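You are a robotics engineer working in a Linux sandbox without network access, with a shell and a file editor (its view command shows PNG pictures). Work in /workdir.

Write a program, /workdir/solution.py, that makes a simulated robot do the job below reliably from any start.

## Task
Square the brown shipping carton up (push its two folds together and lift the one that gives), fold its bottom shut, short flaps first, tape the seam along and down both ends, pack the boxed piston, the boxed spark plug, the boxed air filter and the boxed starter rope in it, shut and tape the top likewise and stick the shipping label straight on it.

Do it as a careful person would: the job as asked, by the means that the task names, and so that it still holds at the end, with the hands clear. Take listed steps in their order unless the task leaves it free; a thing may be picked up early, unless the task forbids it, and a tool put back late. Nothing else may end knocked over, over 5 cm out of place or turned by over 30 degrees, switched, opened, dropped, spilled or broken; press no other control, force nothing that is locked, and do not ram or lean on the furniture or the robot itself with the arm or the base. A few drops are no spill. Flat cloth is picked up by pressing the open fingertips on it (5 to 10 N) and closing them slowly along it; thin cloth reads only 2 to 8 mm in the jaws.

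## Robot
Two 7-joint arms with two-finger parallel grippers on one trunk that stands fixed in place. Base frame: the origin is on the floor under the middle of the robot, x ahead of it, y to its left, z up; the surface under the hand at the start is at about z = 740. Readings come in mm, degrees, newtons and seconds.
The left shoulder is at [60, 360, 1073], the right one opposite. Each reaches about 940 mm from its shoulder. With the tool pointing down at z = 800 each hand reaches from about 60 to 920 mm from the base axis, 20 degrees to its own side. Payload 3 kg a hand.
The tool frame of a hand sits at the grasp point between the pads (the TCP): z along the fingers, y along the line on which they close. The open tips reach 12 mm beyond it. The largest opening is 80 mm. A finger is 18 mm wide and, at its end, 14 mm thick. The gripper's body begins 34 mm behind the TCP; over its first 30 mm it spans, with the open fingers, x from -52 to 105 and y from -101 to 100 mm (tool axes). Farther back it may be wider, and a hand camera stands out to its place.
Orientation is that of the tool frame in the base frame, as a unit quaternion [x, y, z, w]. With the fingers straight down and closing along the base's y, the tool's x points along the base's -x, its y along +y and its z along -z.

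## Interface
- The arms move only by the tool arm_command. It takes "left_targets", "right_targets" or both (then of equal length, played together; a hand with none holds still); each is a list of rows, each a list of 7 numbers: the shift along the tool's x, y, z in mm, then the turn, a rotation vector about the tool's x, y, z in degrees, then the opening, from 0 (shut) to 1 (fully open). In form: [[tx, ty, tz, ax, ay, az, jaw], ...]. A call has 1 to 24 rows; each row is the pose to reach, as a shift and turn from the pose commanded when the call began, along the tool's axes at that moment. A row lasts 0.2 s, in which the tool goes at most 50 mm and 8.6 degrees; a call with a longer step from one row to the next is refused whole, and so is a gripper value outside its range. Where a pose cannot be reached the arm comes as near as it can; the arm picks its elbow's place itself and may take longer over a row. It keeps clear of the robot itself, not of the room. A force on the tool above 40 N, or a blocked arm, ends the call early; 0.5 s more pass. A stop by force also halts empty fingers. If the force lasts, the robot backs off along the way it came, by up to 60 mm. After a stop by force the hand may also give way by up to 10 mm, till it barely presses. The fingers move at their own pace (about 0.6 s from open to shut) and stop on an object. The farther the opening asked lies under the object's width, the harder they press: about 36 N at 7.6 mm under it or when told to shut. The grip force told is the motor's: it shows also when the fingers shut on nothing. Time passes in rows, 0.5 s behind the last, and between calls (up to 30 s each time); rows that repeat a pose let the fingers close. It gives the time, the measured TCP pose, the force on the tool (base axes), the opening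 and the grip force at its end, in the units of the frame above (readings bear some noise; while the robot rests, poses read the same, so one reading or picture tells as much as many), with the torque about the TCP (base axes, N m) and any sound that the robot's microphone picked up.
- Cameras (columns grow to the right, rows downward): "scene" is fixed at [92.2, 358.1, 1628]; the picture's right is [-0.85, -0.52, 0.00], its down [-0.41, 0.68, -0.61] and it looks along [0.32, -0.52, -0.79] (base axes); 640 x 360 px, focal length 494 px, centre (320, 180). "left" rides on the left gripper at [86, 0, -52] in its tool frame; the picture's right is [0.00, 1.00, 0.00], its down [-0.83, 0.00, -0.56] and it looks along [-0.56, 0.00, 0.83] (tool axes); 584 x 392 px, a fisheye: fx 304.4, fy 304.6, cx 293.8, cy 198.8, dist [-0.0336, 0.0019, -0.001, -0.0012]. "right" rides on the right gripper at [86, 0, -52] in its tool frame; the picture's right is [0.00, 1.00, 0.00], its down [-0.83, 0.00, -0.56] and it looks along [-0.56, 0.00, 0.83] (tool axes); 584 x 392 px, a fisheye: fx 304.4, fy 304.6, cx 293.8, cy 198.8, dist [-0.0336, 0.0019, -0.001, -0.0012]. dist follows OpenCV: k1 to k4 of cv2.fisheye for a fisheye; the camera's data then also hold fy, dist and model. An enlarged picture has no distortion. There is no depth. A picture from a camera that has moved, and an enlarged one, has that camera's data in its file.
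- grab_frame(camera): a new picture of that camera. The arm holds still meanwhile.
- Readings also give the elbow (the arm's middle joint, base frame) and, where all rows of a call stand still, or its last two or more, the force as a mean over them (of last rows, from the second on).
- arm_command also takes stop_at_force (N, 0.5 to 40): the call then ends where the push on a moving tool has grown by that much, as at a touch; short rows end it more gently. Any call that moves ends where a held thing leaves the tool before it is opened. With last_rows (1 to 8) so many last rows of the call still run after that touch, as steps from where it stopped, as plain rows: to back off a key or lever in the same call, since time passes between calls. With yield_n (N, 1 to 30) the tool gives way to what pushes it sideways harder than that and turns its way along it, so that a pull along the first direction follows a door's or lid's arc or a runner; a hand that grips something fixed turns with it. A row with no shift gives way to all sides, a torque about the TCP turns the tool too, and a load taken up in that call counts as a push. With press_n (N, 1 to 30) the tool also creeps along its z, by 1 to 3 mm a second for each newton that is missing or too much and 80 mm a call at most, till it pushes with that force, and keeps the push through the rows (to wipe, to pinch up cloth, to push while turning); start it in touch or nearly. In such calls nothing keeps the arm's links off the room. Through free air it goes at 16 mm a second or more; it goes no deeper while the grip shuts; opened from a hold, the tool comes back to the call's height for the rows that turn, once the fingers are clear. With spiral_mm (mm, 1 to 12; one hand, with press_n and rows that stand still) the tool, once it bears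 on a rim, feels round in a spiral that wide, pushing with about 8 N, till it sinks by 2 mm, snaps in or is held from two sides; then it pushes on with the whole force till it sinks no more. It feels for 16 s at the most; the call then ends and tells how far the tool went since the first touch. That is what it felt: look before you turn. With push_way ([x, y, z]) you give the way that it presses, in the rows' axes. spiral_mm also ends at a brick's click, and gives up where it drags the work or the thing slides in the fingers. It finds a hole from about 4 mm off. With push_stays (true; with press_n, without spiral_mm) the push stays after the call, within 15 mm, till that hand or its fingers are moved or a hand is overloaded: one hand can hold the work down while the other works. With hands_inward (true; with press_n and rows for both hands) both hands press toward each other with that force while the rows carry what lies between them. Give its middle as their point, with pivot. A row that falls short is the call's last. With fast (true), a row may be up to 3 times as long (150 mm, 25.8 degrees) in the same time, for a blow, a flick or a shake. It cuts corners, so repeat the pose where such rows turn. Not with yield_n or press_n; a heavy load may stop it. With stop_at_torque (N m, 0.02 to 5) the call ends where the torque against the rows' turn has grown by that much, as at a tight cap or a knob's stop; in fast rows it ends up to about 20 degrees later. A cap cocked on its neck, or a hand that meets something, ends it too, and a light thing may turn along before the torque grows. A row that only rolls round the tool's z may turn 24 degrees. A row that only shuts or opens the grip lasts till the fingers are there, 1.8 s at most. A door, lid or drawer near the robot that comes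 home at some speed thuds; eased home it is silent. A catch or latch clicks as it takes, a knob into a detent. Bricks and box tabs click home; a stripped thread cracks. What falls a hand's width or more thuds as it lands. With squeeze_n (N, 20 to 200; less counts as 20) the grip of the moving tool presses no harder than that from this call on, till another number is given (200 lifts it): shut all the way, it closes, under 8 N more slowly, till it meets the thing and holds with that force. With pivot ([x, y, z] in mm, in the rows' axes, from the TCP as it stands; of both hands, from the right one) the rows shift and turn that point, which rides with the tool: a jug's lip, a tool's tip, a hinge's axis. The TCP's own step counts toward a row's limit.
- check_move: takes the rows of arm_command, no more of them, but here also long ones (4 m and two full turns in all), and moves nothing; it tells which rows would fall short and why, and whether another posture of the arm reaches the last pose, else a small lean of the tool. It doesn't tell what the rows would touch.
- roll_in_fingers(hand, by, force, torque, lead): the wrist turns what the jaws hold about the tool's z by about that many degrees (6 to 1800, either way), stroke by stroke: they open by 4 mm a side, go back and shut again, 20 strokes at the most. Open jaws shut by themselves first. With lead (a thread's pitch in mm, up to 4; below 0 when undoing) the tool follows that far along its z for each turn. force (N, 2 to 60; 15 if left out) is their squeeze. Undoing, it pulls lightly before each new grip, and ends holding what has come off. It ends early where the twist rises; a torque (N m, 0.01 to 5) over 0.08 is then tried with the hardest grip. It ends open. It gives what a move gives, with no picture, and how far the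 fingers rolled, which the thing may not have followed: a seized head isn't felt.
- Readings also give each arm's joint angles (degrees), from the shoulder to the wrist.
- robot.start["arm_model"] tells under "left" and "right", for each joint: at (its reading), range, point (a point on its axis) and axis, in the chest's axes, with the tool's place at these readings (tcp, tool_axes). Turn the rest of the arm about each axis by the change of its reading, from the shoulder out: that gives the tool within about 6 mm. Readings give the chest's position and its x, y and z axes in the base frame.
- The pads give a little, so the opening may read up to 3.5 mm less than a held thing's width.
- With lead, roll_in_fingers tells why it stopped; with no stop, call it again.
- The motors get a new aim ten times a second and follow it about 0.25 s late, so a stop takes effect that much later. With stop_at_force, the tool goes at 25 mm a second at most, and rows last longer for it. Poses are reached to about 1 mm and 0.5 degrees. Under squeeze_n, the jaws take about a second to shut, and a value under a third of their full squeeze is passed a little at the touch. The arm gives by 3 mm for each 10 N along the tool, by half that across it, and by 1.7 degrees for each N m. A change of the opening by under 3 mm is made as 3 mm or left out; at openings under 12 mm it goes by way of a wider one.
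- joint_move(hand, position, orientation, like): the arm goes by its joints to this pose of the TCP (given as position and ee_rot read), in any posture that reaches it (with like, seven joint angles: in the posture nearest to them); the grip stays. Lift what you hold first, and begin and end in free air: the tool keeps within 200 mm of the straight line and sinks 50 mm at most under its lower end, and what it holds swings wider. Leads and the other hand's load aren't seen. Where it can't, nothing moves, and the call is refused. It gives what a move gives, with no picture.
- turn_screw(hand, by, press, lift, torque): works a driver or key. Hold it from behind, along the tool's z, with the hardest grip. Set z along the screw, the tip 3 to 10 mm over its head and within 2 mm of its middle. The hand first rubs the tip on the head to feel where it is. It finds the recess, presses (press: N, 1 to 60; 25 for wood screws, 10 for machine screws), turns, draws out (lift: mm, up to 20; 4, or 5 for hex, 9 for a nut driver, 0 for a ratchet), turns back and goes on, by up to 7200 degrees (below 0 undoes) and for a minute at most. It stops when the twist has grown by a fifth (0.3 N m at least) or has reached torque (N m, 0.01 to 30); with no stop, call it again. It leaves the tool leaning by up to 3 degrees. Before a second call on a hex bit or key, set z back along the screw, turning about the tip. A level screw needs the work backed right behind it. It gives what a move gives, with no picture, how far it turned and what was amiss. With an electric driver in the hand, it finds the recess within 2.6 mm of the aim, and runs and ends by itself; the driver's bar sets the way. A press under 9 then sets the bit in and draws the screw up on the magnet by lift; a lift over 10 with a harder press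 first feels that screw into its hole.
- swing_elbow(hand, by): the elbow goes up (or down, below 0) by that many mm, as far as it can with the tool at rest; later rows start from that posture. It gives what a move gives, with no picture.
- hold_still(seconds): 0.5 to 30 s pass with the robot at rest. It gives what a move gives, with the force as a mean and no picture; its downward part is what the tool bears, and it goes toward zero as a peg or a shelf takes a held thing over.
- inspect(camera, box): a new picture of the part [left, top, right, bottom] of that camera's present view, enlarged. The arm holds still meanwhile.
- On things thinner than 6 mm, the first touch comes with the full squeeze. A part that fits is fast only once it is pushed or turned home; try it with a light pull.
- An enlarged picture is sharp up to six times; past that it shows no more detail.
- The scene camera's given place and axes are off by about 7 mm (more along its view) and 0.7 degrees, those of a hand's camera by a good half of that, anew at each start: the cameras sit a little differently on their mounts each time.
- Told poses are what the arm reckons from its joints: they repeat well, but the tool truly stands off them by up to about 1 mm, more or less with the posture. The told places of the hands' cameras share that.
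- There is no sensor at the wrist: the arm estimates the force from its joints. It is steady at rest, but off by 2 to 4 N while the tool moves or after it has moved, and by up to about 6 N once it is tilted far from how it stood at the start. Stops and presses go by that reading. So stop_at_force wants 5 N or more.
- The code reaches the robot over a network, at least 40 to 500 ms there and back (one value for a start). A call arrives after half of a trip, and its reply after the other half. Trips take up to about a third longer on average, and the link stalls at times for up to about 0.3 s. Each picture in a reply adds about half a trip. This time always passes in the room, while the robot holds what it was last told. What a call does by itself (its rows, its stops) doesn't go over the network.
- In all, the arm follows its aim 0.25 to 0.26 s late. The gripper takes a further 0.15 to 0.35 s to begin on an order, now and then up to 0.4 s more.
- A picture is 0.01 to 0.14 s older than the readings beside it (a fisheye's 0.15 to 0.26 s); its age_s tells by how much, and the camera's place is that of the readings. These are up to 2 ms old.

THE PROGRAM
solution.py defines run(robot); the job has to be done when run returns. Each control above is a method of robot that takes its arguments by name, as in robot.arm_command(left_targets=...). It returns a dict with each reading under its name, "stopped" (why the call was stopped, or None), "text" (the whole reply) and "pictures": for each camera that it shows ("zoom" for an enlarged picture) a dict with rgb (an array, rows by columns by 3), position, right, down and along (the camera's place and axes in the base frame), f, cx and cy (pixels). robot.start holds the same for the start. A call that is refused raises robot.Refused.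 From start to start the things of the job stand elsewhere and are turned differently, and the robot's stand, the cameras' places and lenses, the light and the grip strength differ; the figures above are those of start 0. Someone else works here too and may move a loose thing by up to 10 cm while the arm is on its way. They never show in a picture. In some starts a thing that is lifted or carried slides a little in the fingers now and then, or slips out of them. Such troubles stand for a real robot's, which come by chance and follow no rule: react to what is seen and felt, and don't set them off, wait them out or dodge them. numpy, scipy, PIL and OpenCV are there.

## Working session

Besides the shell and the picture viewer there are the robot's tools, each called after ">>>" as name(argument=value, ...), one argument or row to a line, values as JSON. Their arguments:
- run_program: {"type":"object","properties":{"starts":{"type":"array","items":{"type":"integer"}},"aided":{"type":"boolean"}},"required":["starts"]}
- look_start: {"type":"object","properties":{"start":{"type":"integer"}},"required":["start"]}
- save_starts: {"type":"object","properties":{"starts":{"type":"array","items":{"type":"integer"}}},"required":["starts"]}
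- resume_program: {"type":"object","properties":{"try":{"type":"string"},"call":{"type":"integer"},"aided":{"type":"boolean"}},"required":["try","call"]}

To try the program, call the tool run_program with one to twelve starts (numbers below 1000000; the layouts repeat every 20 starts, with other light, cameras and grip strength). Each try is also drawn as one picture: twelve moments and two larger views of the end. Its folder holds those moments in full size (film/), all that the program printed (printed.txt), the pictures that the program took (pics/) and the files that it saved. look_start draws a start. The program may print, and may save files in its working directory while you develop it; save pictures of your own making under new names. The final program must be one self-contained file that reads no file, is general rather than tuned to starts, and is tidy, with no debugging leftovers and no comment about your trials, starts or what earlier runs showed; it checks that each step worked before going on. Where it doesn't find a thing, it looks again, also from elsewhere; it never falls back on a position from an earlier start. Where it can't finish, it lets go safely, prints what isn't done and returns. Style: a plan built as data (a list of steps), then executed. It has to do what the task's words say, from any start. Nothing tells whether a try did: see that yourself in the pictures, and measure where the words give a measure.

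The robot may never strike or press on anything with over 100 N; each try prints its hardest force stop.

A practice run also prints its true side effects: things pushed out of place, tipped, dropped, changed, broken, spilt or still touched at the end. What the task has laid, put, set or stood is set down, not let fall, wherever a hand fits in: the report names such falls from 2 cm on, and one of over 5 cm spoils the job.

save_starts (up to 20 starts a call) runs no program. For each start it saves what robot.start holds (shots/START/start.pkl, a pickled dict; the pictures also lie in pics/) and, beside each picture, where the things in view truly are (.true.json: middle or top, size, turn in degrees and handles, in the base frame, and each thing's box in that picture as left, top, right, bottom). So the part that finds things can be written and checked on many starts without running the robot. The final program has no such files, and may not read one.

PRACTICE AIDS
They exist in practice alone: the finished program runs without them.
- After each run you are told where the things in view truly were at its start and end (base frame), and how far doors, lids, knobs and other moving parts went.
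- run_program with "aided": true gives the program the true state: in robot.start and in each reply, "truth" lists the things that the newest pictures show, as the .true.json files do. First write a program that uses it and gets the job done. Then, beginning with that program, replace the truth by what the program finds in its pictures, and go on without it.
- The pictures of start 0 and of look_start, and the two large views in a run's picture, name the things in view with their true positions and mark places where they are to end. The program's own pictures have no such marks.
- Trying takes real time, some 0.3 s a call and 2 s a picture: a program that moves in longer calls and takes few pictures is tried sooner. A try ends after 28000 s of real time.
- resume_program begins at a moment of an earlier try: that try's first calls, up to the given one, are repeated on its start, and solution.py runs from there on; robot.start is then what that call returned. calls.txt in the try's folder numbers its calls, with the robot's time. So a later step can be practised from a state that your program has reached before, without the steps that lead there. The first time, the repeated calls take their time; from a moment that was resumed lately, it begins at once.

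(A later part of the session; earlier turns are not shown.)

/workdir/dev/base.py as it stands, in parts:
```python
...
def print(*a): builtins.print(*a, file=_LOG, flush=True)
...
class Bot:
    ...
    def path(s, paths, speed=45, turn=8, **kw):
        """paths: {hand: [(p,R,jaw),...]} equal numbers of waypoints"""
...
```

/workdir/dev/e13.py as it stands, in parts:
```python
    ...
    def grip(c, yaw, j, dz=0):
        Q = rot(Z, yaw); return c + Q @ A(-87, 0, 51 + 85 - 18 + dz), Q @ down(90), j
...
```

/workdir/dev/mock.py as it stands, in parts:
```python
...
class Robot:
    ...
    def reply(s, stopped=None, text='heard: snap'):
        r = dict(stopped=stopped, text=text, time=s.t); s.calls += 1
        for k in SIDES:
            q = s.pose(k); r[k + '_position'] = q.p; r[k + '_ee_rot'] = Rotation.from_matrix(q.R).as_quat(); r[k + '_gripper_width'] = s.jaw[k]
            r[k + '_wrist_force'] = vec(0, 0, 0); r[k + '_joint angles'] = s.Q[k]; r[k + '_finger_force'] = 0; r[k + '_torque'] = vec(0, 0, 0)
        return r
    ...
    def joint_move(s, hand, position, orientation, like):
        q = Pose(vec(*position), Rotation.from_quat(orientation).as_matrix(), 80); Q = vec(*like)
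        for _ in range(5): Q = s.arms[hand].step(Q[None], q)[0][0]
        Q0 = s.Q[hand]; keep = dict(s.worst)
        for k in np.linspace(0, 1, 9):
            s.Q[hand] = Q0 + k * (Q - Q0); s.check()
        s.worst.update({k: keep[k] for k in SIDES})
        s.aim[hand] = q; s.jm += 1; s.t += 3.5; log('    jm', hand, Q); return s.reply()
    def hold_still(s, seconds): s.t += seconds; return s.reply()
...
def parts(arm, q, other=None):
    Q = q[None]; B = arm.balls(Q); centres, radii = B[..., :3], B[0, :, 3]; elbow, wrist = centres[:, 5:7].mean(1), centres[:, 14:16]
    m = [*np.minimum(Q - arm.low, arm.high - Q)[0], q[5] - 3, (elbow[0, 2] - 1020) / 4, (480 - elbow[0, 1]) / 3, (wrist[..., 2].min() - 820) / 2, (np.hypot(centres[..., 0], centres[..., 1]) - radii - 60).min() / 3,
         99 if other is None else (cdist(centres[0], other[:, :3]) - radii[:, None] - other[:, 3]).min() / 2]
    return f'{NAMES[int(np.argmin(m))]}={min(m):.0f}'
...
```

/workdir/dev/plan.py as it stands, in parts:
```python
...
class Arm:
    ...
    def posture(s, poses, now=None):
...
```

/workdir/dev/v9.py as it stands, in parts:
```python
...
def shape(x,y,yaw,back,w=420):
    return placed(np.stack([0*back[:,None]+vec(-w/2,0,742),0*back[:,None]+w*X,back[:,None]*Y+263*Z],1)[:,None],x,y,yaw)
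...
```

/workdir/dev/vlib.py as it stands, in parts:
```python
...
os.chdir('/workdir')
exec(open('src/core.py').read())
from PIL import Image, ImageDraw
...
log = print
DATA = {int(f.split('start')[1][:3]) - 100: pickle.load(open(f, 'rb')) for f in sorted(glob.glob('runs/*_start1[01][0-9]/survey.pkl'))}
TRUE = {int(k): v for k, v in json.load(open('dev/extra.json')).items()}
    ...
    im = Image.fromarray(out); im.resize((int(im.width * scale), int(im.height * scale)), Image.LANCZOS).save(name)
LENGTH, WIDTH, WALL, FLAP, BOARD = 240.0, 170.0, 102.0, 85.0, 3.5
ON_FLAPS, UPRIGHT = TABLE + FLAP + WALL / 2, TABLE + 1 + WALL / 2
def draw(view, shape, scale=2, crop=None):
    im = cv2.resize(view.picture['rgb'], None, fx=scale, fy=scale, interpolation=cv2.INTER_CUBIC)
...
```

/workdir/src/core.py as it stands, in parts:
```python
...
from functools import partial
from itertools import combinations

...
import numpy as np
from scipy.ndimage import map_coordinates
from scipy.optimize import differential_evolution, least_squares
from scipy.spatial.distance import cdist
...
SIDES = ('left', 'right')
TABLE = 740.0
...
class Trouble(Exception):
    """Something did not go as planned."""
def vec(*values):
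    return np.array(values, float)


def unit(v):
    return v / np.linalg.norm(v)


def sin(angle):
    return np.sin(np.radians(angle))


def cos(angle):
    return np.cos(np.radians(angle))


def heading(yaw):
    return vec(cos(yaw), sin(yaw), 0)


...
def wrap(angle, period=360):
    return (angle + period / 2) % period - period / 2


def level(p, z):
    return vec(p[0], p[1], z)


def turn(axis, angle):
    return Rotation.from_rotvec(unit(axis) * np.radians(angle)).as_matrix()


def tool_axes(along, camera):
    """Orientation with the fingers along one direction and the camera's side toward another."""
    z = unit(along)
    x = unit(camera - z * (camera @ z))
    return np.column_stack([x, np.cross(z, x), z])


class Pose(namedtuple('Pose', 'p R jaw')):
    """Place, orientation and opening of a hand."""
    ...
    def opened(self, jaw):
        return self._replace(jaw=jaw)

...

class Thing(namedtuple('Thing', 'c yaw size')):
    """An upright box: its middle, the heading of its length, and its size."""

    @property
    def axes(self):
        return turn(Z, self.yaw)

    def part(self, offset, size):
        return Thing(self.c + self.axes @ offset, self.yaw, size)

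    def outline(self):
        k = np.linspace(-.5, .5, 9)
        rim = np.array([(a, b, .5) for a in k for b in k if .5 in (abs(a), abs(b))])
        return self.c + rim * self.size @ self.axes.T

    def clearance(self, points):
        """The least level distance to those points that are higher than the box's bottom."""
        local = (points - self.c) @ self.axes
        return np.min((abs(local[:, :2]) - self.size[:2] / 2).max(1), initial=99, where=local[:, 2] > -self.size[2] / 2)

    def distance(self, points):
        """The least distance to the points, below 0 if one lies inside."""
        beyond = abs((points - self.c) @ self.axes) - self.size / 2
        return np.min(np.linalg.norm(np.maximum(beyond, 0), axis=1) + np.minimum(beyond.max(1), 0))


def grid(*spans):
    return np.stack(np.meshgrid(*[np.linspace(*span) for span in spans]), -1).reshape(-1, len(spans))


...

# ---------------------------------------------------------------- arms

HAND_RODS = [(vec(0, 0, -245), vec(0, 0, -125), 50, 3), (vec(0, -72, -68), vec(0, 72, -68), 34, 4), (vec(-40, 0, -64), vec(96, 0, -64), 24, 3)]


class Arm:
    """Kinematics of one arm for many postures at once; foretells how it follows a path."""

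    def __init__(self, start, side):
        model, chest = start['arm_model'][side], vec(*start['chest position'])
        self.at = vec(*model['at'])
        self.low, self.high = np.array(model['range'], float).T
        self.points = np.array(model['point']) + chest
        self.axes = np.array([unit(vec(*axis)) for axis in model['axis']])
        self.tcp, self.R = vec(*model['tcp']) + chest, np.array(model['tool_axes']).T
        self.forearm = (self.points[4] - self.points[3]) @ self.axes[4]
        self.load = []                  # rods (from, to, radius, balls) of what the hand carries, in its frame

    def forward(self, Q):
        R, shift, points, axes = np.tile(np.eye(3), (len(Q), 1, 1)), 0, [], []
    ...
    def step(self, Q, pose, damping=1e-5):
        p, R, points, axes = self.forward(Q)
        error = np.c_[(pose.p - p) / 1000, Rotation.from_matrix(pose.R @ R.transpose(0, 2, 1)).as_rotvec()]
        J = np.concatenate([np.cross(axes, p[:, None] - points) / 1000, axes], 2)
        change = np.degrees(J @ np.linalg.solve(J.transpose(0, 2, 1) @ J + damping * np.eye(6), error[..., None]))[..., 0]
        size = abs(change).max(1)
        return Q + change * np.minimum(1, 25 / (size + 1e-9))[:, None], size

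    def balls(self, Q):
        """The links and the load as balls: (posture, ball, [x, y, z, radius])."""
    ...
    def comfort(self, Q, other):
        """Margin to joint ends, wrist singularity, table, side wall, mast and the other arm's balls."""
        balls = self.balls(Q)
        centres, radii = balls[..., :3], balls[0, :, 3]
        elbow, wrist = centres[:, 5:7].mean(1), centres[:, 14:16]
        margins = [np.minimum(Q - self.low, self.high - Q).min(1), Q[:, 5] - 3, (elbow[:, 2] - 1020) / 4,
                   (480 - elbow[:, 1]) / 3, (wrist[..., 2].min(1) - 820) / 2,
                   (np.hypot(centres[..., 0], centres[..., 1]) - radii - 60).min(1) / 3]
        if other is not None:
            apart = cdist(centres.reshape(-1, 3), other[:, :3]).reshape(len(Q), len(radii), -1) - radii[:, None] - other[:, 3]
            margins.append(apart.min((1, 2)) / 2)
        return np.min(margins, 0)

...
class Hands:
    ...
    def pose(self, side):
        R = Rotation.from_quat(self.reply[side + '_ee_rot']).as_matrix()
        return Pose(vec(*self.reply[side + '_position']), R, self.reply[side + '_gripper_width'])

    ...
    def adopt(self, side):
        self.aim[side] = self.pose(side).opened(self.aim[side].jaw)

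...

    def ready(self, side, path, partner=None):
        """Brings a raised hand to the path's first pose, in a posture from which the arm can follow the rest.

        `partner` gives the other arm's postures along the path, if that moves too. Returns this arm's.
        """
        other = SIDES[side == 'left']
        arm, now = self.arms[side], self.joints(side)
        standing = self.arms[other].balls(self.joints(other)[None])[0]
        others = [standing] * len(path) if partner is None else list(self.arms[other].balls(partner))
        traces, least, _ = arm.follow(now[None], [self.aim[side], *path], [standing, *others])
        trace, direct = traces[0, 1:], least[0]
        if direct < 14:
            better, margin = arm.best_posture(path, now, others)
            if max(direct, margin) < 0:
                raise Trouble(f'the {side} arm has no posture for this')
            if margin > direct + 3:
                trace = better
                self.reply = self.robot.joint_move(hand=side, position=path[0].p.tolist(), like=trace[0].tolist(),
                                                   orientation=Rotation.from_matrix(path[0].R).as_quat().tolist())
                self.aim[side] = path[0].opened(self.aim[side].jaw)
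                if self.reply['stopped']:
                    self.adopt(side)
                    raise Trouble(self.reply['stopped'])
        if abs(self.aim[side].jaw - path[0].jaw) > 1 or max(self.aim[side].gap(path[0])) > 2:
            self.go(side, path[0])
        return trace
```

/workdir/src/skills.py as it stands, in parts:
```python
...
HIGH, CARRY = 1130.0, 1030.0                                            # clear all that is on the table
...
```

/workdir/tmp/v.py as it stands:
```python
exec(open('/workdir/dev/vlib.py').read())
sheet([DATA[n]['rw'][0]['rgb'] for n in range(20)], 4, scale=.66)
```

View /workdir/tmp/a.png

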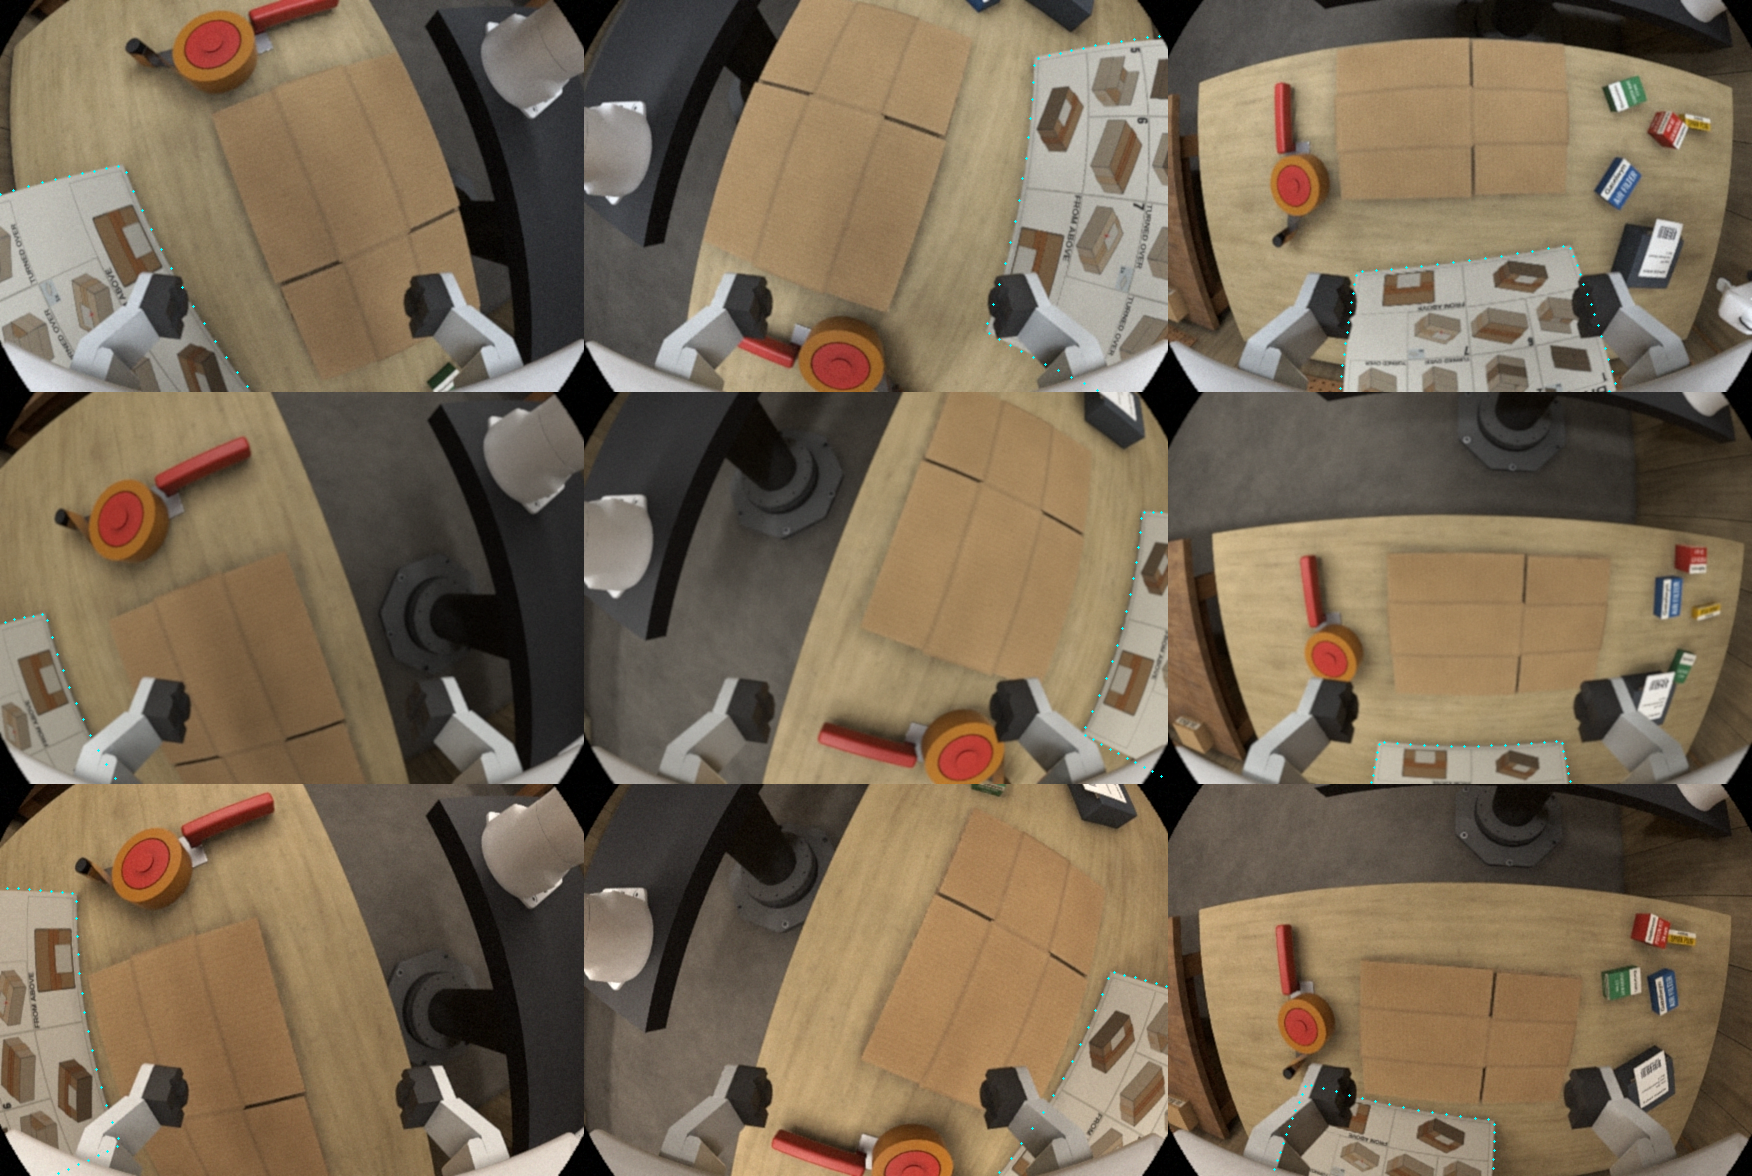

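```bash
cd /workdir && cp -r src src_old1
python3 - <<'E'
s=open('src/core.py').read()
i=s.index("class Thing("); j=s.index("def grid(")
s=s[:i]+'''class Thing(namedtuple('Thing', 'c yaw size lean', defaults=[0])):
    """A box: its middle, the heading of its length, its size, and how far it leans about that length."""

    @property
    def axes(self):
        return turn(Z, self.yaw) @ turn(X, self.lean)

    def part(self, offset, size):
        return Thing(self.c + self.axes @ offset, self.yaw, size)

    def points(self):
        return self.c + grid(*[(-side / 2, side / 2, int(side / 25 + 2)) for side in self.size]) @ self.axes.T

    def distances(self, points):
        """How far the points are from the box, below 0 for those inside."""
        beyond = abs((points - self.c) @ self.axes) - self.size / 2
        return np.linalg.norm(np.maximum(beyond, 0), axis=-1) + np.minimum(beyond.max(-1), 0)


'''+s[j:]
s=s.replace("""        self.load = []                  # rods (from, to, radius, balls) of what the hand carries, in its frame
""","""        self.load = []                  # rods (from, to, radius, balls) of what the hand carries, in its frame
        self.obstacles = []             # tall things on the table
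""")
s=s.replace('"""Margin to joint ends, wrist singularity, table, side wall, mast and the other arm\'s balls."""','"""Margin to joint ends, wrist singularity, table, side wall, mast, obstacles and the other arm\'s balls."""')
s=s.replace("""        if other is not None:
            apart =""","""        margins += [(thing.distances(centres) - radii).min(1) / 2 + 8 for thing in self.obstacles]
        if other is not None:
            apart =""")
i=s.index("            if margin > direct + 3:"); j=s.index("        if abs(self.aim[side].jaw - path[0].jaw)")
s=s[:i]+'''            if margin > direct + 3:
                if self.swing(side, path[0], better[0]):
                    trace = better
                elif direct < 3:
                    if not (self.swing(side, PARKED[side], arm.at) and self.swing(side, path[0], better[0])):
                        raise Trouble(f'the {side} arm finds no way there')
                    trace = better
'''+s[j:]
s=s.replace('''    def ready(self, side''','''    def swing(self, side, pose, posture):
        """Goes to the pose by the joints; tells whether the arm found a way."""
        try:
            self.reply = self.robot.joint_move(hand=side, position=pose.p.tolist(), like=posture.tolist(),
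                                               orientation=Rotation.from_matrix(pose.R).as_quat().tolist())
        except self.robot.Refused:
            return False
        self.aim[side] = pose.opened(self.aim[side].jaw)
        if self.reply['stopped']:
            self.adopt(side)
            raise Trouble(self.reply['stopped'])
        return True

    def ready(self, side''')
s=s.replace('''HAND_RODS = [''','''HIGH = 1130.0                           # a hand at this height clears all that is on the table
SHOULDER = {'left': vec(60, 360, 1073), 'right': vec(60, -360, 1073)}
PARKED = {'left': Pose(vec(430, 300, HIGH), tool_axes(-Z, -X), 80), 'right': Pose(vec(430, -520, HIGH), tool_axes(-Z, -X), 80)}
HAND_RODS = [''')
s=s.replace('''class Arm:
''','''def at_ease(side, point, z):
    """The nearest point at this height that the arm reaches with ease."""
    reach = level(point - SHOULDER[side], 0)
    return level(SHOULDER[side] + unit(reach) * np.clip(np.linalg.norm(reach), 380, 570), z)


class Arm:
''')
s=s.replace("from scipy.ndimage import map_coordinates\n","")
s=s.replace('''# ---------------------------------------------------------------- arms
''','''# ---------------------------------------------------------------- the things of the job

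LENGTH, WIDTH, WALL, FLAP, BOARD = 240.0, 170.0, 102.0, 85.0, 3.5       # the carton, between its hinges
ON_FLAPS, UPRIGHT = TABLE + FLAP + WALL / 2, TABLE + 1 + WALL / 2       # heights of its walls' middle
BOXES = {'piston': (vec(52, 52, 56), 353, .08), 'spark plug': (vec(86, 26, 26), 281, .25),      # size, hue, least strength of that hue
         'air filter': (vec(80, 54, 34), 135, .12), 'starter rope': (vec(75, 50, 30), 214, .08)}
LABEL, FEEDER, LEAFLET = vec(76, 114, 0), vec(120, 118, 75), vec(420, 4, 296)
HUB, ROLLER, HANDLE_WIDTH = vec(73, 29, 0), vec(177, -32, 0), 21.0      # of the tape gun, from the place where it is gripped


class Carton(namedtuple('Carton', 'c yaw skew flaps', defaults=[0, ()])):
    """The middle of the carton's walls, the heading of its length (toward the right hand), how far it is out of square,
    and the angles of those upper flaps that have been folded: right short, left short, near long, far long."""

    @property
    def along(self):
        return heading(self.yaw)

    @property
    def across(self):
        return heading(self.yaw + 90)

    @property
    def top(self):
        return self.c + (WALL / 2 + BOARD) * Z


# ---------------------------------------------------------------- arms
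''')
open('src/core.py','w').write(s)
E
cat > src/view.py <<'E'
# ---------------------------------------------------------------- pictures

CAMERA_AT = vec(86, 0, -52)
CAMERA_AXES = np.column_stack([Y, vec(-.827, 0, -.562), vec(-.562, 0, .827)])


def looking(eye, target, down):
    """The hand's pose that puts its camera at eye, looking at target."""
    z = unit(target - eye)
    y = unit(down - z * (down @ z))
    R = np.column_stack([np.cross(y, z), y, z]) @ CAMERA_AXES.T
    return Pose(eye - R @ CAMERA_AT, R, 80)


def blurred(image, sigma):
    return cv2.GaussianBlur(image, (0, 0), sigma, borderType=cv2.BORDER_CONSTANT)


def sample(image, u, v):
    values = cv2.remap(image, u.reshape(-1, u.shape[-1]), v.reshape(-1, v.shape[-1]), cv2.INTER_LINEAR)
    return values.reshape(u.shape + image.shape[2:])


def floor_plan(x, y, z, step):
    """Points of a level plane as an image: rows along x, columns along y."""
    return np.dstack(np.broadcast_arrays(np.arange(*x, step)[:, None], np.arange(*y, step), z))


class View:
    """A hand camera's picture. `mount` is a small turn that corrects the camera's told axes.

    `tone` holds brightness, redness and blueness against the table's wood; `edges` the edges' strength and direction.
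    """

    def __init__(self, picture, mount, jaw=80):
        self.picture, self.p = picture, vec(*picture['position'])
        self.R = self.axes(mount)
        red, green, blue = np.moveaxis(np.log(picture['rgb'].astype(np.float32) + 12), 2, 0)
        self.colour = np.dstack([(red + green + blue) / 3, red - green, blue - green])
        gap = max(0, 1.4 * jaw - 22)
        half = np.array([(228, 4), (284, 100), (284, 320), (221, 320), (gap + 76, 260), (gap, 260), (gap, 362)])
        clear_of_fingers = np.vstack([half, half[::-1] * (-1, 1)]) + (picture['cx'], 0)
        self.usable = cv2.fillPoly(np.zeros_like(red), [np.int32(clear_of_fingers)], 1)
        wood = self.colour[(self.usable > 0) & (self.colour[..., 0] > 4.4) & (abs(self.colour[..., 2] + .32) < .2)]
        plain = wood[wood[:, 1] <= np.percentile(wood[:, 1], 40)] if len(wood) else np.zeros((1, 3), np.float32)
        self.tone = blurred(self.colour, 1) - np.median(plain, 0)
        smooth = blurred(self.colour * np.float32([1, 3, 1.5]), 1.2)
        du, dv = (cv2.Sobel(smooth, -1, *order, scale=1 / 8) for order in ((1, 0), (0, 1)))
        steep = np.sqrt((du * du + dv * dv).sum(2))
        edges = np.dstack([(du * du - dv * dv).sum(2), 2 * (du * dv).sum(2)]) * (self.usable / (steep + 1e-6) / (steep + .04))[..., None]
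        self.edges, self.wide_edges = blurred(edges, .8), blurred(edges, 1.5) + blurred(edges, 5)

    def axes(self, mount):
        told = np.column_stack([self.picture[name] for name in ('right', 'down', 'along')])
        return told @ Rotation.from_rotvec(mount, degrees=True).as_matrix()

    def pixels(self, points):
        picture = self.picture
        x, y, z = np.moveaxis(np.float32((points - self.p) @ self.R), -1, 0)
        r = np.hypot(x, y) + 1e-6
        angle = np.arctan2(r, z)
        k = angle / r * np.polyval(np.float32([*picture['dist'][::-1], 1]), angle * angle)
        return np.float32(picture['cx'] + picture['f'] * k * x), np.float32(picture['cy'] + picture['fy'] * k * y)

    def at(self, image, points):
        return sample(image, *self.pixels(points))

    def support(self, points, steps, wide):
        """How clearly the picture has an edge at each point, running along its step."""
        (u, v), (u2, v2) = self.pixels(points), self.pixels(points + steps)
        du, dv = u2 - u, v2 - v
        edges = sample(self.wide_edges if wide else self.edges, u, v)
        return (edges[..., 0] * (dv * dv - du * du) - 2 * edges[..., 1] * du * dv) / (du * du + dv * dv + 1e-6)

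    def sees(self, points, panels):
        """Whether the panels leave the points in sight, for each hypothesis."""
        corner, a, b = np.moveaxis(np.float32(panels), 2, 0)
        normal = np.cross(a, b)
        into = np.linalg.inv(np.stack([a, b, normal / np.linalg.norm(normal, axis=-1, keepdims=True)], -1))
        eye = into @ (np.float32(self.p) - corner)[..., None]
        local = into @ np.float32(points).transpose(0, 2, 1)[:, None] - into @ corner[..., None]
        depth = local[:, :, 2]
        way = depth / (depth - eye[:, :, 2] + 1e-3)
        u, v = (local[:, :, k] + (eye[:, :, k] - local[:, :, k]) * way for k in (0, 1))
        return ~((depth * np.sign(eye[:, :, 2]) < -1.5) & (abs(u - .5) < .5) & (abs(v - .5) < .5)).any(1)


def calibrate(views):
    """The correction of a camera's mount that makes its rays to the same marks meet."""
    plan = floor_plan((150, 950), (views[0].p[1] - 400, views[0].p[1] + 400), TABLE + 20, 1.25)
    found, pairs = [], []
    for view in views:
        grey = np.clip(view.at(view.colour[..., 0], plan) * 110 - 380, 0, 255).astype(np.uint8)
        usable = cv2.erode(view.at(view.usable, plan).astype(np.uint8), np.ones((15, 15)))
        marks, looks = cv2.SIFT_create(1500, contrastThreshold=.01).detectAndCompute(grey, usable)
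        if len(marks) < 20:
            raise Trouble('a camera shows too little')
        found.append((view, plan[0, 0] + 1.25 * np.array([(mark.pt[1] - .25, mark.pt[0] - .25, 0) for mark in marks]), looks))
    for (view, spots, looks), (other, other_spots, other_looks) in combinations(found, 2):
        unlike = cdist(looks, other_looks) + 1e3 * (cdist(spots, other_spots) > 70)
        best, second = np.sort(unlike, 1)[:, :2].T
        sure = (best < .7 * second) & (best < 250)
        pairs.append(((view, spots[sure]), (other, other_spots[unlike.argmin(1)[sure]])))

    def misses(mount):
        gaps = [mount / .4]
        for pair in pairs:
            rays = [(spots - view.p) @ view.R @ view.axes(mount).T for view, spots in pair]
            slopes = [ray[:, :2] / ray[:, 2:] for ray in rays]
            hits = [view.p[:2] + slope * (TABLE + 20 - view.p[2]) for (view, _), slope in zip(pair, slopes)]
            gap, drift = hits[0] - hits[1], slopes[0] - slopes[1]
            height = -(gap * drift).sum(1, keepdims=True) / ((drift * drift).sum(1, keepdims=True) + .02 ** 2)
            gaps.append(np.c_[gap + height * drift, .02 * height].ravel())
        return np.concatenate(gaps)

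    rough = least_squares(misses, np.zeros(3), loss='soft_l1', f_scale=.7).x
    return least_squares(misses, rough, loss='cauchy', f_scale=.7).x


# ---------------------------------------------------------------- paints: how much a pixel looks like a material

def ramp(values, low, high):
    return np.clip((values - low) / (high - low), 0, 1)


def tint(view):
    """The colour as a complex number, 0 for white."""
    return view.tone[..., 1] + .11 + 1j * (view.tone[..., 2] - .255)


def hued(hue, least):
    def paint(view):
        colour = tint(view) * np.exp(-1j * np.radians(hue))
        return ramp(colour.real - 2.5 * abs(colour.imag), least, least + .12)
    return paint


def wooden(view):
    return ramp(view.tone[..., 0], -.5, -.3) * ramp(view.tone[..., 2], .16, .1)


def not_wooden(view):
    return ramp(np.hypot(view.tone[..., 1], view.tone[..., 2]), .1, .2)


def brown(view):
    return ramp(view.tone[..., 1], .025, .055) * ramp(view.tone[..., 2], .12, .06)


def orange(view):
    return ramp(view.tone[..., 1], .11, .15)


def white(view):
    return ramp(view.tone[..., 0], .15, .35) * ramp(abs(tint(view)), .16, .1)


def grey(view):
    return ramp(view.tone[..., 0], -.35, -.2) * ramp(abs(tint(view)), .15, .1)


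def dark(view):
    return ramp(view.tone[..., 0], -.1, -.3) * ramp(abs(tint(view) - .06j), .2, .13)


def showing(views, paint):
    """A function that tells how strongly the views show this paint at given points."""
    images = [np.float32(np.dstack([paint(view) * view.usable, view.usable])) for view in views]

    def at(points):
        total = sum(view.at(image, np.atleast_2d(points.T).T if points.ndim > 2 else points[None]) for view, image in zip(views, images))
        return total[..., 0] / np.maximum(total[..., 1], 1)
    return at


def densest(views, region, z, *paints):
    """The point of a level region where these paints (paint, radius) gather most."""
    plan = floor_plan(*region, z, 4)
    heat = np.prod([blurred(showing(views, paint)(plan), radius / 4) for paint, radius in paints], 0)
    return plan.reshape(-1, 3)[heat.argmax()]


# ---------------------------------------------------------------- shapes
# A shape is an array (hypothesis, part, vector, xyz); its parts are panels [corner, side, side] or lines [start, step].

def placed(parts, x, y, yaw):
    flat = (parts[..., 0] + 1j * parts[..., 1]) * np.exp(1j * np.radians(yaw))[:, None, None]
    flat[:, :, 0] += (x + 1j * y)[:, None]
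    return np.stack(np.broadcast_arrays(flat.real, flat.imag, parts[..., 2]), -1)


def borders(panels):
    corner, a, b = np.moveaxis(panels, 2, 0)
    return np.stack([np.concatenate([corner, corner + b, corner, corner + a], 1), np.concatenate([a, a, b, b], 1)], 2)


def tube_shape(x, y, yaw, skew):
    """The carton lying on a long wall: square at a skew of 0, flat at -88."""
    rise = WIDTH * (cos(skew)[:, None] * Z - sin(skew)[:, None] * X)
    run = LENGTH * X + 0 * rise
    corner, panels = (TABLE + BOARD + 1) * Z - (run + rise * X) / 2, []
    for side, half in ((rise, WALL / 2 - 3), (run, WALL / 2), (-rise, WALL / 2 - 3)):
        way = side / np.linalg.norm(side, axis=1, keepdims=True)
        face = corner + BOARD * np.cross(way, Y)
        panels.append(np.broadcast_arrays(face - half * Y, side, 2 * half * Y))
        panels += [np.broadcast_arrays(face + 2 * way + k * half * Y, side - 4 * way, k * FLAP * Y) for k in (-1, 1)]
        corner = corner + side
    return placed(np.transpose(panels, (2, 0, 1, 3)), x, y, yaw)


def carton_shape(z, x, y, yaw, skew, *flaps):
    """The standing carton with its walls' middle at z; flaps for which no angle is given stand up."""
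    across = cos(skew)[:, None] * Y - sin(skew)[:, None] * X
    along, panels = X + 0 * across, []
    walls = [(k * along, LENGTH, WIDTH * across, z + WALL / 2 - 4) for k in (1, -1)] + [(k * across, WIDTH, LENGTH * along, z + WALL / 2) for k in (-1, 1)]
    for (outward, span, side, hinge), angle in zip_longest(walls, flaps):
        middle, top = outward * span / 2 + hinge * Z, FLAP if angle is None else 0
        panels.append(np.broadcast_arrays(middle + outward * BOARD / 2 - side * .505 + top * Z, side * 1.01, (TABLE + BOARD - hinge - top) * Z))
        if angle is not None:
            s, c = sin(angle + 0 * x)[:, None], cos(angle + 0 * x)[:, None]
            panels.append(np.broadcast_arrays(middle + (outward * c + Z * s) * BOARD * (1 + s) / 2 - side * .49, side * .98, FLAP * (Z * c - outward * s)))
    return placed(np.transpose(panels, (2, 0, 1, 3)), x, y, yaw)


def box_shape(box, x, y, yaw):
    """A box's top and sides; of a sheet only its face."""
    a, b, c = (turn(X, box.lean) * box.size).T
    top = box.c[2] * Z + (c - a - b) / 2
    panels = [[top, a, b], [top, a, -c], [top, b, -c], [top + b, a, -c], [top + a, b, -c]]
    return placed(np.array([part for part in panels if min(np.linalg.norm(part[1:], axis=1)) > 5][:5 if box.size.min() > 5 else 1]), x, y, yaw)


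def gun_shape(x, y, yaw):
    """The outline of the tape gun's handle and the rims of its hub and roll; x and y give the place to grip."""
    handle = borders(np.array([[[vec(-115, -HANDLE_WIDTH / 2, TABLE + 39), 128 * X, HANDLE_WIDTH * Y]]]))[0, [0, 1, 0, 1, 0, 1, 2, 3]]
    rims = [[level(HUB, TABLE + 55) + radius * heading(angle), radius * (heading(angle + 20) - heading(angle))]
            for radius in (37.5, 54.5) for angle in range(0, 360, 20)]
    return placed(np.array([*handle, *rims]), x, y, yaw)


def edge_match(views, shape, wide=False):
    """How well the views bear out each hypothesis' edges."""
    solid, k = shape.shape[2] == 3, np.linspace(.1, .9, 5)
    starts, steps = np.moveaxis(borders(shape) if solid else shape, 2, 0)
    points = (starts[:, :, None] + steps[:, :, None] * k[:, None]).reshape(len(shape), -1, 3)
    total = seen = 0
    for view in views:
        weights = view.at(view.usable, points) * (view.sees(points, shape) if solid else 1)
        total += (view.support(points, np.repeat(steps, len(k), 1) / 50, wide) * weights).sum(1)
        seen += weights.sum(1)
    return total / (seen + points.shape[1] / 10)


def paint_match(shown, panels):
    """How much of each hypothesis' panels has the paint that is shown."""
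    corner, a, b = np.moveaxis(panels[:, :, :, None], 2, 0)
    u, v = grid((.12, .88, 3), (.12, .88, 3)).T[..., None]
    return shown((corner + u * a + v * b).reshape(len(panels), -1, 3)).mean(1)


def best_of(score, middle, span, trials, rounds):
    """The values within middle +- span that score best."""
    crowd = middle + span * np.random.default_rng(0).uniform(-1, 1, (trials // 100, 100, len(span)))
    scores = np.concatenate([score(*batch.T) for batch in crowd])
    crowd = np.vstack([middle, np.vstack(crowd)[np.argsort(-scores)[:12 * len(span)]]])
    return differential_evolution(lambda values: -score(*values), np.c_[middle - span, middle + span], init=crowd, maxiter=rounds, seed=0,
                                  strategy='randtobest1bin', recombination=.9, tol=1e-3, polish=False, vectorized=True, updating='deferred').x


Fit = namedtuple('Fit', 'edges paint values')


def fit(views, shape, middle, span, paint=None):
    """The values (x, y, yaw, ...) within middle +- span for which the shape best matches the views."""
    shown, span = paint and showing(views, paint), vec(*span)

    def painted(form):
        return paint_match(shown, form) if paint else np.ones(len(form))

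    def score(wide, *values):
        form = shape(*values)
        return edge_match(views, form, wide) + painted(form) / 2

    rough = best_of(partial(score, True), vec(*middle), span, 3000, 10 * len(span))
    fine = best_of(partial(score, False), rough, np.minimum(span, 5), 200, 8 * len(span))
    form = shape(*fine[:, None])
    return Fit(edge_match(views, form)[0], painted(form)[0], fine)


E
sed -i 's/view.at(image, np.atleast_2d(points.T).T if points.ndim > 2 else points\[None\])/view.at(image, points)/' src/view.py
sed -i 's/^from itertools import combinations$/from itertools import combinations, zip_longest/' src/core.py
cat > src/find.py <<'E'
# ---------------------------------------------------------------- finding things
# A finder takes views, a guess and how far from it to search; it returns the thing, or None if it is not sure.

def around(guess, reach):
    return [(middle - reach, middle + reach) for middle in guess.c[:2]]


def moved_to(thing, values):
    return thing._replace(c=vec(*values[:2], thing.c[2]), yaw=values[2])


def find_tube(views, guess, reach):
    """The carton before it is stood up: flat, or raised and lying on a long wall."""
    if reach > 60:
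        guess = guess._replace(c=densest(views, around(guess, reach + 250), TABLE + 10, (brown, 90)))
    best = max(fit(views, tube_shape, [*guess.c[:2], guess.yaw, skew], [min(reach, 70)] * 2 + [reach / 3, span], brown)
               for skew, span in ((-88, .1), (-20, 40)))
    x, y, yaw, skew = best.values
    return Carton(vec(x, y, TABLE + BOARD + WIDTH / 2 * cos(skew)), yaw, skew) if best.edges > .2 and best.paint > .8 else None


def find_carton(views, guess, reach):
    """The standing carton; the last of the guess' folded flaps may be at any angle."""
    def attempt(middles, spans):
        return fit(views, partial(carton_shape, guess.c[2]), [*guess.c[:2], guess.yaw, 0, *middles], [reach, reach, 4 + reach / 5, 8, *spans], brown)

    earlier = guess.flaps[:-1]
    options = [attempt(earlier, [12] * len(earlier))]
    if guess.flaps:
        options.append(attempt([*earlier, 65], [12] * len(earlier) + [50]))
    best = max(options)
    return moved_to(guess, best.values)._replace(skew=best.values[3], flaps=tuple(best.values[4:])) if best.edges > .25 and best.paint > .7 else None


def find_shut_carton(views, guess, reach):
    best = fit(views, lambda *values: carton_shape(guess.c[2], *values, 90, 90, 90, 90), [*guess.c[:2], guess.yaw, 0], [reach, reach, 4 + reach / 5, 5], brown)
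    return moved_to(guess, best.values)._replace(skew=best.values[3]) if best.edges > .2 and best.paint > .7 else None


def find_gun(views, guess, reach):
    if reach > 60:
        hub = densest(views, around(guess, reach + 100), TABLE + 55, (hued(354, .2), 25), (hued(300, .3), 40))
        handle, red = grid((-180, -70, 12), (-33, -25, 2), (-16, -16, 1)), showing(views, hued(354, .2))
        yaw = max(range(-180, 180, 4), key=lambda yaw: red(hub + handle @ turn(Z, yaw).T).mean())
        guess = moved_to(guess, [*(hub - turn(Z, yaw) @ HUB)[:2], yaw])
    best = fit(views, gun_shape, [*guess.c[:2], guess.yaw], [20, 20, 8])
    return moved_to(guess, best.values) if best.edges > .5 else None


def find_box(name, views, guess, reach):
    """One of the boxed parts, lying on any of its faces."""
    size, *colour = BOXES[name]
    if reach < 60:
        options, span = [guess], [reach, reach, 15]
    else:
        middle = densest(views, around(guess, reach), TABLE + 30, (hued(*colour), 14))
        faces = {round(size[order[2]] / 10): size[order] for order in ([1, 2, 0], [0, 2, 1], [0, 1, 2])}
        options, span = [Thing(level(middle, TABLE + sides[2] / 2), 0, sides) for sides in faces.values()], [size.max() / 2 + 8] * 2 + [95]
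    fits = [(fit(views, partial(box_shape, box), [*box.c[:2], box.yaw], span, not_wooden), box) for box in options]
    best, box = max(fits, key=lambda found: found[0].edges + .05 * (found[1].size[2] == size[2]))
    return moved_to(box, best.values) if best.edges > .3 and best.paint > .7 else None


def find_label(views, guess, reach):
    """The label; found afresh, it lies on its feeder, which is toward its own y."""
    span = [reach, reach, 15]
    if reach > 60:
        guess, span = guess._replace(c=densest(views, around(guess, reach), guess.c[2], (white, 25), (dark, 35))), [45, 45, 95]
    best = fit(views, partial(box_shape, guess), [*guess.c[:2], guess.yaw], span, white)
    label = moved_to(guess, best.values)
    if reach > 60:
        rim = grid((-45, 45, 9), (64, 78, 3), (0, 0, 1))
        label = max(label, label._replace(yaw=label.yaw + 180), key=lambda way: showing(views, dark)(way.c + rim @ way.axes.T).mean())
    return label if best.edges > .4 and best.paint > .4 else None


def find_leaflet(views, guess, reach):
    best = fit(views, partial(box_shape, guess), [*guess.c[:2], guess.yaw], [reach / 2, reach, 25], grey)
    return moved_to(guess, best.values) if best.edges > .3 else None


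def find_table_edge(views):
    plan = floor_plan((120, 600), (-700, 400), TABLE, 2)
    wood = showing(views, wooden)(plan).mean(1)
    return plan[np.argmax(np.convolve(wood, [1, 1, 2, 3, 0, -3, -2, -1, -1], 'valid')) + 4, 0, 0]


class Eyes:
    """Takes pictures with the hands' cameras."""

    def __init__(self, robot, hands):
        self.robot, self.hands = robot, hands
        self.mounts = {side: np.zeros(3) for side in SIDES}
        self.views = {}

    def view(self, side):
        """What the camera shows from where the hand is."""
        self.robot.hold_still(seconds=.5)
        picture = self.robot.grab_frame(camera=side)['pictures'][side]
        self.views[side] = View(picture, self.mounts[side], self.hands.pose(side).jaw)
        return self.views[side]

    def look(self, side, eye, target, down=X):
        self.hands.ready(side, [looking(eye, target, down)])
        return self.view(side)

    def scan(self, side):
        """Views of one hand's half of the table; the first two, turned against each other, show how the camera sits."""
        k = 1 if side == 'left' else -1
        middle, wide, outer = vec(500, k * 280, TABLE), vec(560, k * 200, TABLE), vec(660, 170, TABLE) if k > 0 else vec(560, -490, TABLE)
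        views = [self.look(side, level(middle, HIGH), middle, heading(yaw)) for yaw in (70, -70)]
        views += [self.look(side, level(wide - 120 * X, 1260), wide), self.look(side, level(outer - 80 * X, HIGH), outer)]
        self.mounts[side] = calibrate(views)
        self.hands.ready(side, [PARKED[side]])
        return [View(view.picture, self.mounts[side]) for view in views]

    def viewpoints(self, side, target, height):
        """Views of the target, one after the other: from above, then from elsewhere."""
        for offset in (vec(-50, 0, 0), vec(-90, 130, 0), vec(-90, -130, 0)):
            try:
                yield self.look(side, at_ease(side, target + offset, height), target)
            except Trouble as trouble:
                print(f'No view from there: {trouble}.')

    def find(self, name, side, finder, guess, reach=30, height=1220):
        """Looks for a thing where it is expected, then farther afield and from elsewhere."""
        views = []
        for view in self.viewpoints(side, guess.c, height):
            views.append(view)
            thing = finder([view], guess, reach) or finder(views[-2:], guess, max(reach, 150))
            if thing:
                return thing
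        raise Trouble(f'the {name} is not to be seen')


E
python3 - <<'E'
s=open('/workdir/dev/vlib.py').read()
s=s.replace("exec(open('src/core.py').read())","for f in ('core','view','find'): exec(open(f'src/{f}.py').read())")
s=s.replace("LENGTH, WIDTH, WALL, FLAP, BOARD = 240.0, 170.0, 102.0, 85.0, 3.5\nON_FLAPS, UPRIGHT = TABLE + FLAP + WALL / 2, TABLE + 1 + WALL / 2\n","")
s+='''_fit = fit; FITS = []
def fit(views, shape, *a):
    f = _fit(views, shape, *a); FITS.append((f, shape(*f.values[:, None]))); return f
def scores():
    s = '/'.join(f'{f.edges:.2f},{f.paint:.2f}' for f, _ in FITS).replace('0.', '.'); FITS.clear(); return s
'''
open('/workdir/dev/vlib.py','w').write(s)
E
cat > dev/v6.py <<'E'
exec(open('dev/vlib.py').read())
M=pickle.load(open('tmp/mounts.pkl','rb')); LF={}
for n in ([int(a) for a in sys.argv[1:]] or range(20)):
    T=TRUE[n]; V={k:View(DATA[n][k][0],M[n,k[0]]) for k in DATA[n] if k!='scene'}; t0=time.time(); R=[V[k] for k in ('rc0','rc1','rw','rn')]; L=[V['lw'],V['lc0']]
    def err(th,c,yaw,per=360): return (f'{np.r_[(th.c-c)[:2],wrap(th.yaw-yaw,per)].round().astype(int)}' if th else 'NONE')+scores()
    e=find_table_edge([V["rw"],V["lw"]])
    c=T['brown shipping carton']; o=f'{n:2d} e{e-T["red tape gun"]["centre"][0]:.0f} flat '+err(find_tube([V['rw']],Carton(vec(e+170,-180,745),280),240),vec(*c["centre"])+85*heading(c["yaw"]),c["yaw"])
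    g=T['red tape gun']; o+=' gun '+err(find_gun([V['rn']],Thing(vec(e+180,-500,769),0,vec(0,0,0)),150),vec(*g["centre"])+turn(Z,2)@vec(-37.1,-16.9,0),2)
    t=T['shipping label']; o+=' lab '+err(find_label([V['lw'],V['ln']],Thing(vec(e+330,170,815),270,LABEL),300),t["centre"],t["yaw"])
    lf=find_leaflet(R[:3],Thing(vec(e+510,-220,TABLE+133),270,LEAFLET,-27),240); o+=f' leaf {lf.c[:2]-[e,0]} {scores()}'; json.dump([*lf.c,lf.yaw],open(f'tmp/leaf{n}.json','w'))
    if os.environ.get('B'):
      for nm in BOXES:
        t=T['boxed '+nm]; f=find_box(nm,L,Thing(vec(e+230,170,760),0,vec(0,0,0)),300); o+=f'\n    {nm[-4:]} '*(nm=='piston')+err(f,t["centre"],t["yaw"],90)+("" if f and f.size[2]==t["size"][2] else "!!")
    print(o, f'{time.time()-t0:.0f}s',flush=True)
E
export OMP_NUM_THREADS=1 OPENBLAS_NUM_THREADS=1; (B=1 python3 dev/v6.py 0 1 2 3 4 5 6 7 8 9 > tmp/o1 2>&1 & B=1 python3 dev/v6.py 10 11 12 13 14 15 16 17 18 19 > tmp/o2 2>&1; wait); cat tmp/o1 tmp/o2 | cut -c1-170
```

```text
 0 e-214 flat NONE.34,1.00/.39,.42 gun [-2  0 -1].72,1.00 lab [-1 -1  0].76,.86 leaf [ 473.  -189.9] .61,.56
    ston [0 0 0].67,.79/.66,.93[-1  1  0].14,.60/.45,.85[-1 -1 -1].32,.94/.39,.86/.57,.90[-1  0  1].26,.85/.40,.74/.60,.80 6s
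 1 e-214 flat [2 0 0].36,1.00/.21,.78 gun [ 0 -2 -1].73,1.00 lab [-2  0  1].74,.91 leaf [ 535.6 -187.5] .60,.56
    ston [ 1  0 -1].59,.84/.58,.92NONE.08,.33/.39,.55!![-1  0  1].26,.87/.44,.91/.54,.90[0 1 1].30,.81/.42,.85/.66,.84 7s
 2 e-214 flat NONE.34,1.00/.37,.47 gun [ 1 -1  0].71,1.00 lab [-2  0  0].71,.90 leaf [ 503.8 -195.8] .58,.56
    ston [3 1 1].65,.86/.67,.88[ 3 -1  0].07,.42/.49,.72[ 0 -2  0].26,.99/.47,.86/.65,.84[ 1  2 -2].32,.78/.24,.78/.56,.77 6s
 3 e-216 flat [3 0 0].35,1.00/.17,.90 gun [ 1 -1 -1].75,1.00 lab [-1  0  0].76,.89 leaf [529.3 -67. ] .60,.44
    ston [-1  0 -1].65,.94/.66,.97[-1  1  1].19,.52/.46,.77[-1 -1 -1].29,.98/.51,.90/.61,.92[-1  0  0].23,.92/.31,.72/.60,.84 7s
 4 e-214 flat [ 2 -2  0].33,.99/.29,.65 gun [-1 -2 -1].74,1.00 lab [ 0 -2  0].72,.98 leaf [ 502.6 -275.9] .62,.44
    ston [ 0  0 -1].62,.89/.64,.91[ 1 -1 -1].13,.47/.38,.76[ 2 -2  0].41,.92/.40,.91/.62,.96[ 1 -1  0].28,.94/.32,.85/.60,.83 7s
 5 e-218 flat [ 0 -1  0].33,1.00/.32,.68 gun [ 1 -2  0].71,1.00 lab [-3 -1  0].74,.90 leaf [ 485.3 -225.9] .59,.56
    ston [ 1  1 -1].59,.75/.62,.84[1 1 0].15,.82/.45,.74[ 0 -1 -1].24,.99/.41,.92/.60,.88[ 0  0 -1].41,.92/.47,.84/.68,.87 7s
 6 e-214 flat [2 1 0].34,1.00/.24,.66 gun [-1  0 -1].74,1.00 lab [-1  0  0].74,.85 leaf [ 518.3 -161.6] .63,.55
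    ston [-1  1  1].64,.90/.62,.96[ 0  1 -1].12,.50/.41,.77[ 0 -1 -1].34,.94/.58,.90/.67,.92[ 0 -1  0].33,.83/.24,.59/.52,.76 6s
 7 e-216 flat [1 1 0].30,.93/.24,.50 gun [-1  0  0].73,1.00 lab [-6  2  1].77,.90 leaf [ 555.4 -178.8] .59,.33
    ston [0 1 0].53,.85/.59,.92[-3 -1  1].11,.51/.44,.74[-1  1  2].38,1.00/.41,.87/.58,.85[-6  1  2].22,.98/.26,.82/.50,.91 7s
 8 e-214 flat [ 1 -2  0].32,1.00/.25,.63 gun [ 2 -2  0].73,1.00 lab [ 0 -3  0].74,.90 leaf [ 516.7 -202.4] .59,.56
    ston [ 1 -1  0].66,.94/.67,.93NONE.12,.60/.48,.67!![ 1 -2  0].32,.92/.47,.85/.62,.92[ 1 -1  0].28,.82/.42,.86/.65,.84 7s
 9 e-218 flat [ 2 -2  0].34,1.00/.23,.75 gun [-3 -1 -1].75,1.00 lab [ 2 -3  0].74,.81 leaf [ 540.9 -296.1] .61,.44
    ston [ 1 -1  3].58,.99/.56,1.00NONE.16,.98/.34,.69!![ 1 -4 -1].35,.92/.40,.83/.56,.90[-1 -3  1].36,.83/.32,.56/.53,.85 6s
10 e-214 flat [-2  2 -1].36,1.00/.26,.53 gun [-1 -2 -1].75,1.00 lab [-1  2  1].78,.81 leaf [ 473.7 -258.7] .62,.42
    ston [-1  0 -1].62,.82/.62,.89[-1  0  0].29,.72/.42,.81[-1  1  0].32,.99/.42,.91/.57,.90[-1  1  2].37,.93/.40,.83/.63,.76 6s
11 e-214 flat [ 0 -2  0].33,.99/.17,.92 gun [-2 -4 -1].71,1.00 lab [2 2 1].68,.95 leaf [ 552.9 -201.2] .61,.33
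    ston [ 3 -6  0].63,.97/.65,.96[ 0  0 -1].15,.49/.49,.74[4 3 0].28,.94/.65,.94/.64,.93[2 0 0].34,.79/.34,.76/.57,.87 7s
12 e-214 flat [1 1 0].36,1.00/.17,.85 gun [-1  0 -1].75,1.00 lab [-1  1  0].75,.90 leaf [ 521.1 -214.8] .63,.33
    ston [1 2 0].61,.98/.61,.99NONE.24,.76/.44,.59!![ 1 -1 -2].41,.96/.38,.86/.60,.88[0 0 0].30,.87/.41,.87/.64,.88 7s
13 e-216 flat [ 1 -2  0].34,.99/.16,.85 gun [-2 -5 -1].75,1.00 lab [-3 -1  0].77,.87 leaf [ 553.3 -230.3] .62,.33
    ston [-1 -1 -1].62,.87/.64,.91[ 0 -1  0].09,.47/.48,.83[ 0 -1 -1].31,.96/.38,.84/.59,.89[-1 -1  0].32,.90/.39,.90/.63,.89 7s
14 e-214 flat [3 1 0].30,.95/.17,.73 gun [ 0 -1 -1].73,1.00 lab [1 0 0].72,.90 leaf [ 509.9 -342.4] .62,.30
    ston [ 0  0 -1].61,.88/.63,.93[0 2 0].21,.76/.50,.83[0 0 0].34,.98/.53,.87/.58,.90[ 0  0 -1].37,.79/.32,.56/.56,.84 7s
15 e-212 flat [3 1 1].33,.99/.27,.98 gun [ 0 -2 -1].72,1.00 lab [-3  1  0].77,.87 leaf [ 525.9 -283.6] .62,.00
    ston [ 3  2 -2].53,.86/.58,.90[-2  0  2].03,.50/.48,.81[0 0 2].33,.98/.46,.82/.60,.85NONE.32,.77/.36,.75/.61,.68!! 7s
16 e-212 flat NONE.34,1.00/.36,.43 gun [-1 -2 -1].72,1.00 lab [-2 -3  0].69,.94 leaf [ 498.  -301.1] .60,.56
    ston [-1  1 -1].62,.94/.65,.94[-2  0  1].11,.46/.50,.77[ 0 -1 -1].38,.99/.58,.95/.59,.93[-1  0  2].30,.98/.38,.74/.58,.82 7s
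17 e-214 flat [0 0 1].36,1.00/.17,.82 gun [-3 -1 -1].73,1.00 lab [-1  0  1].76,.89 leaf [ 480.  -276.6] .63,.44
    ston [ 0  0 -1].59,.83/.60,.91[-1  0  1].10,.64/.47,.75[-1  0  0].26,.90/.55,.92/.64,.94[-1  0  1].36,.98/.28,.74/.58,.81 6s
18 e-216 flat NONE.31,1.00/.37,.42 gun [-3  0 -1].74,1.00 lab [ 1 -3  0].76,.97 leaf [ 493.4 -353.6] .62,.44
    ston [-1 -1 -1].63,.98/.63,1.00[-1 -1 -1].22,.65/.48,.78[ 2 -1 -2].42,.83/.42,.93/.67,.93[ 1 -3 -1].37,.82/.31,.57/.59,.82 6s
19 e-214 flat [1 1 1].33,.98/.17,.89 gun [-2 -2 -1].74,1.00 lab [-3 -1  0].75,.91 leaf [ 460.8 -172.1] .62,.56
    ston [-1 -1  1].59,.88/.60,.93[-1 -1  0].22,.60/.45,.76[-1 -2  0].26,.96/.50,.91/.63,.94[-1 -1  0].30,.69/.26,.84/.54,.81 6s
```

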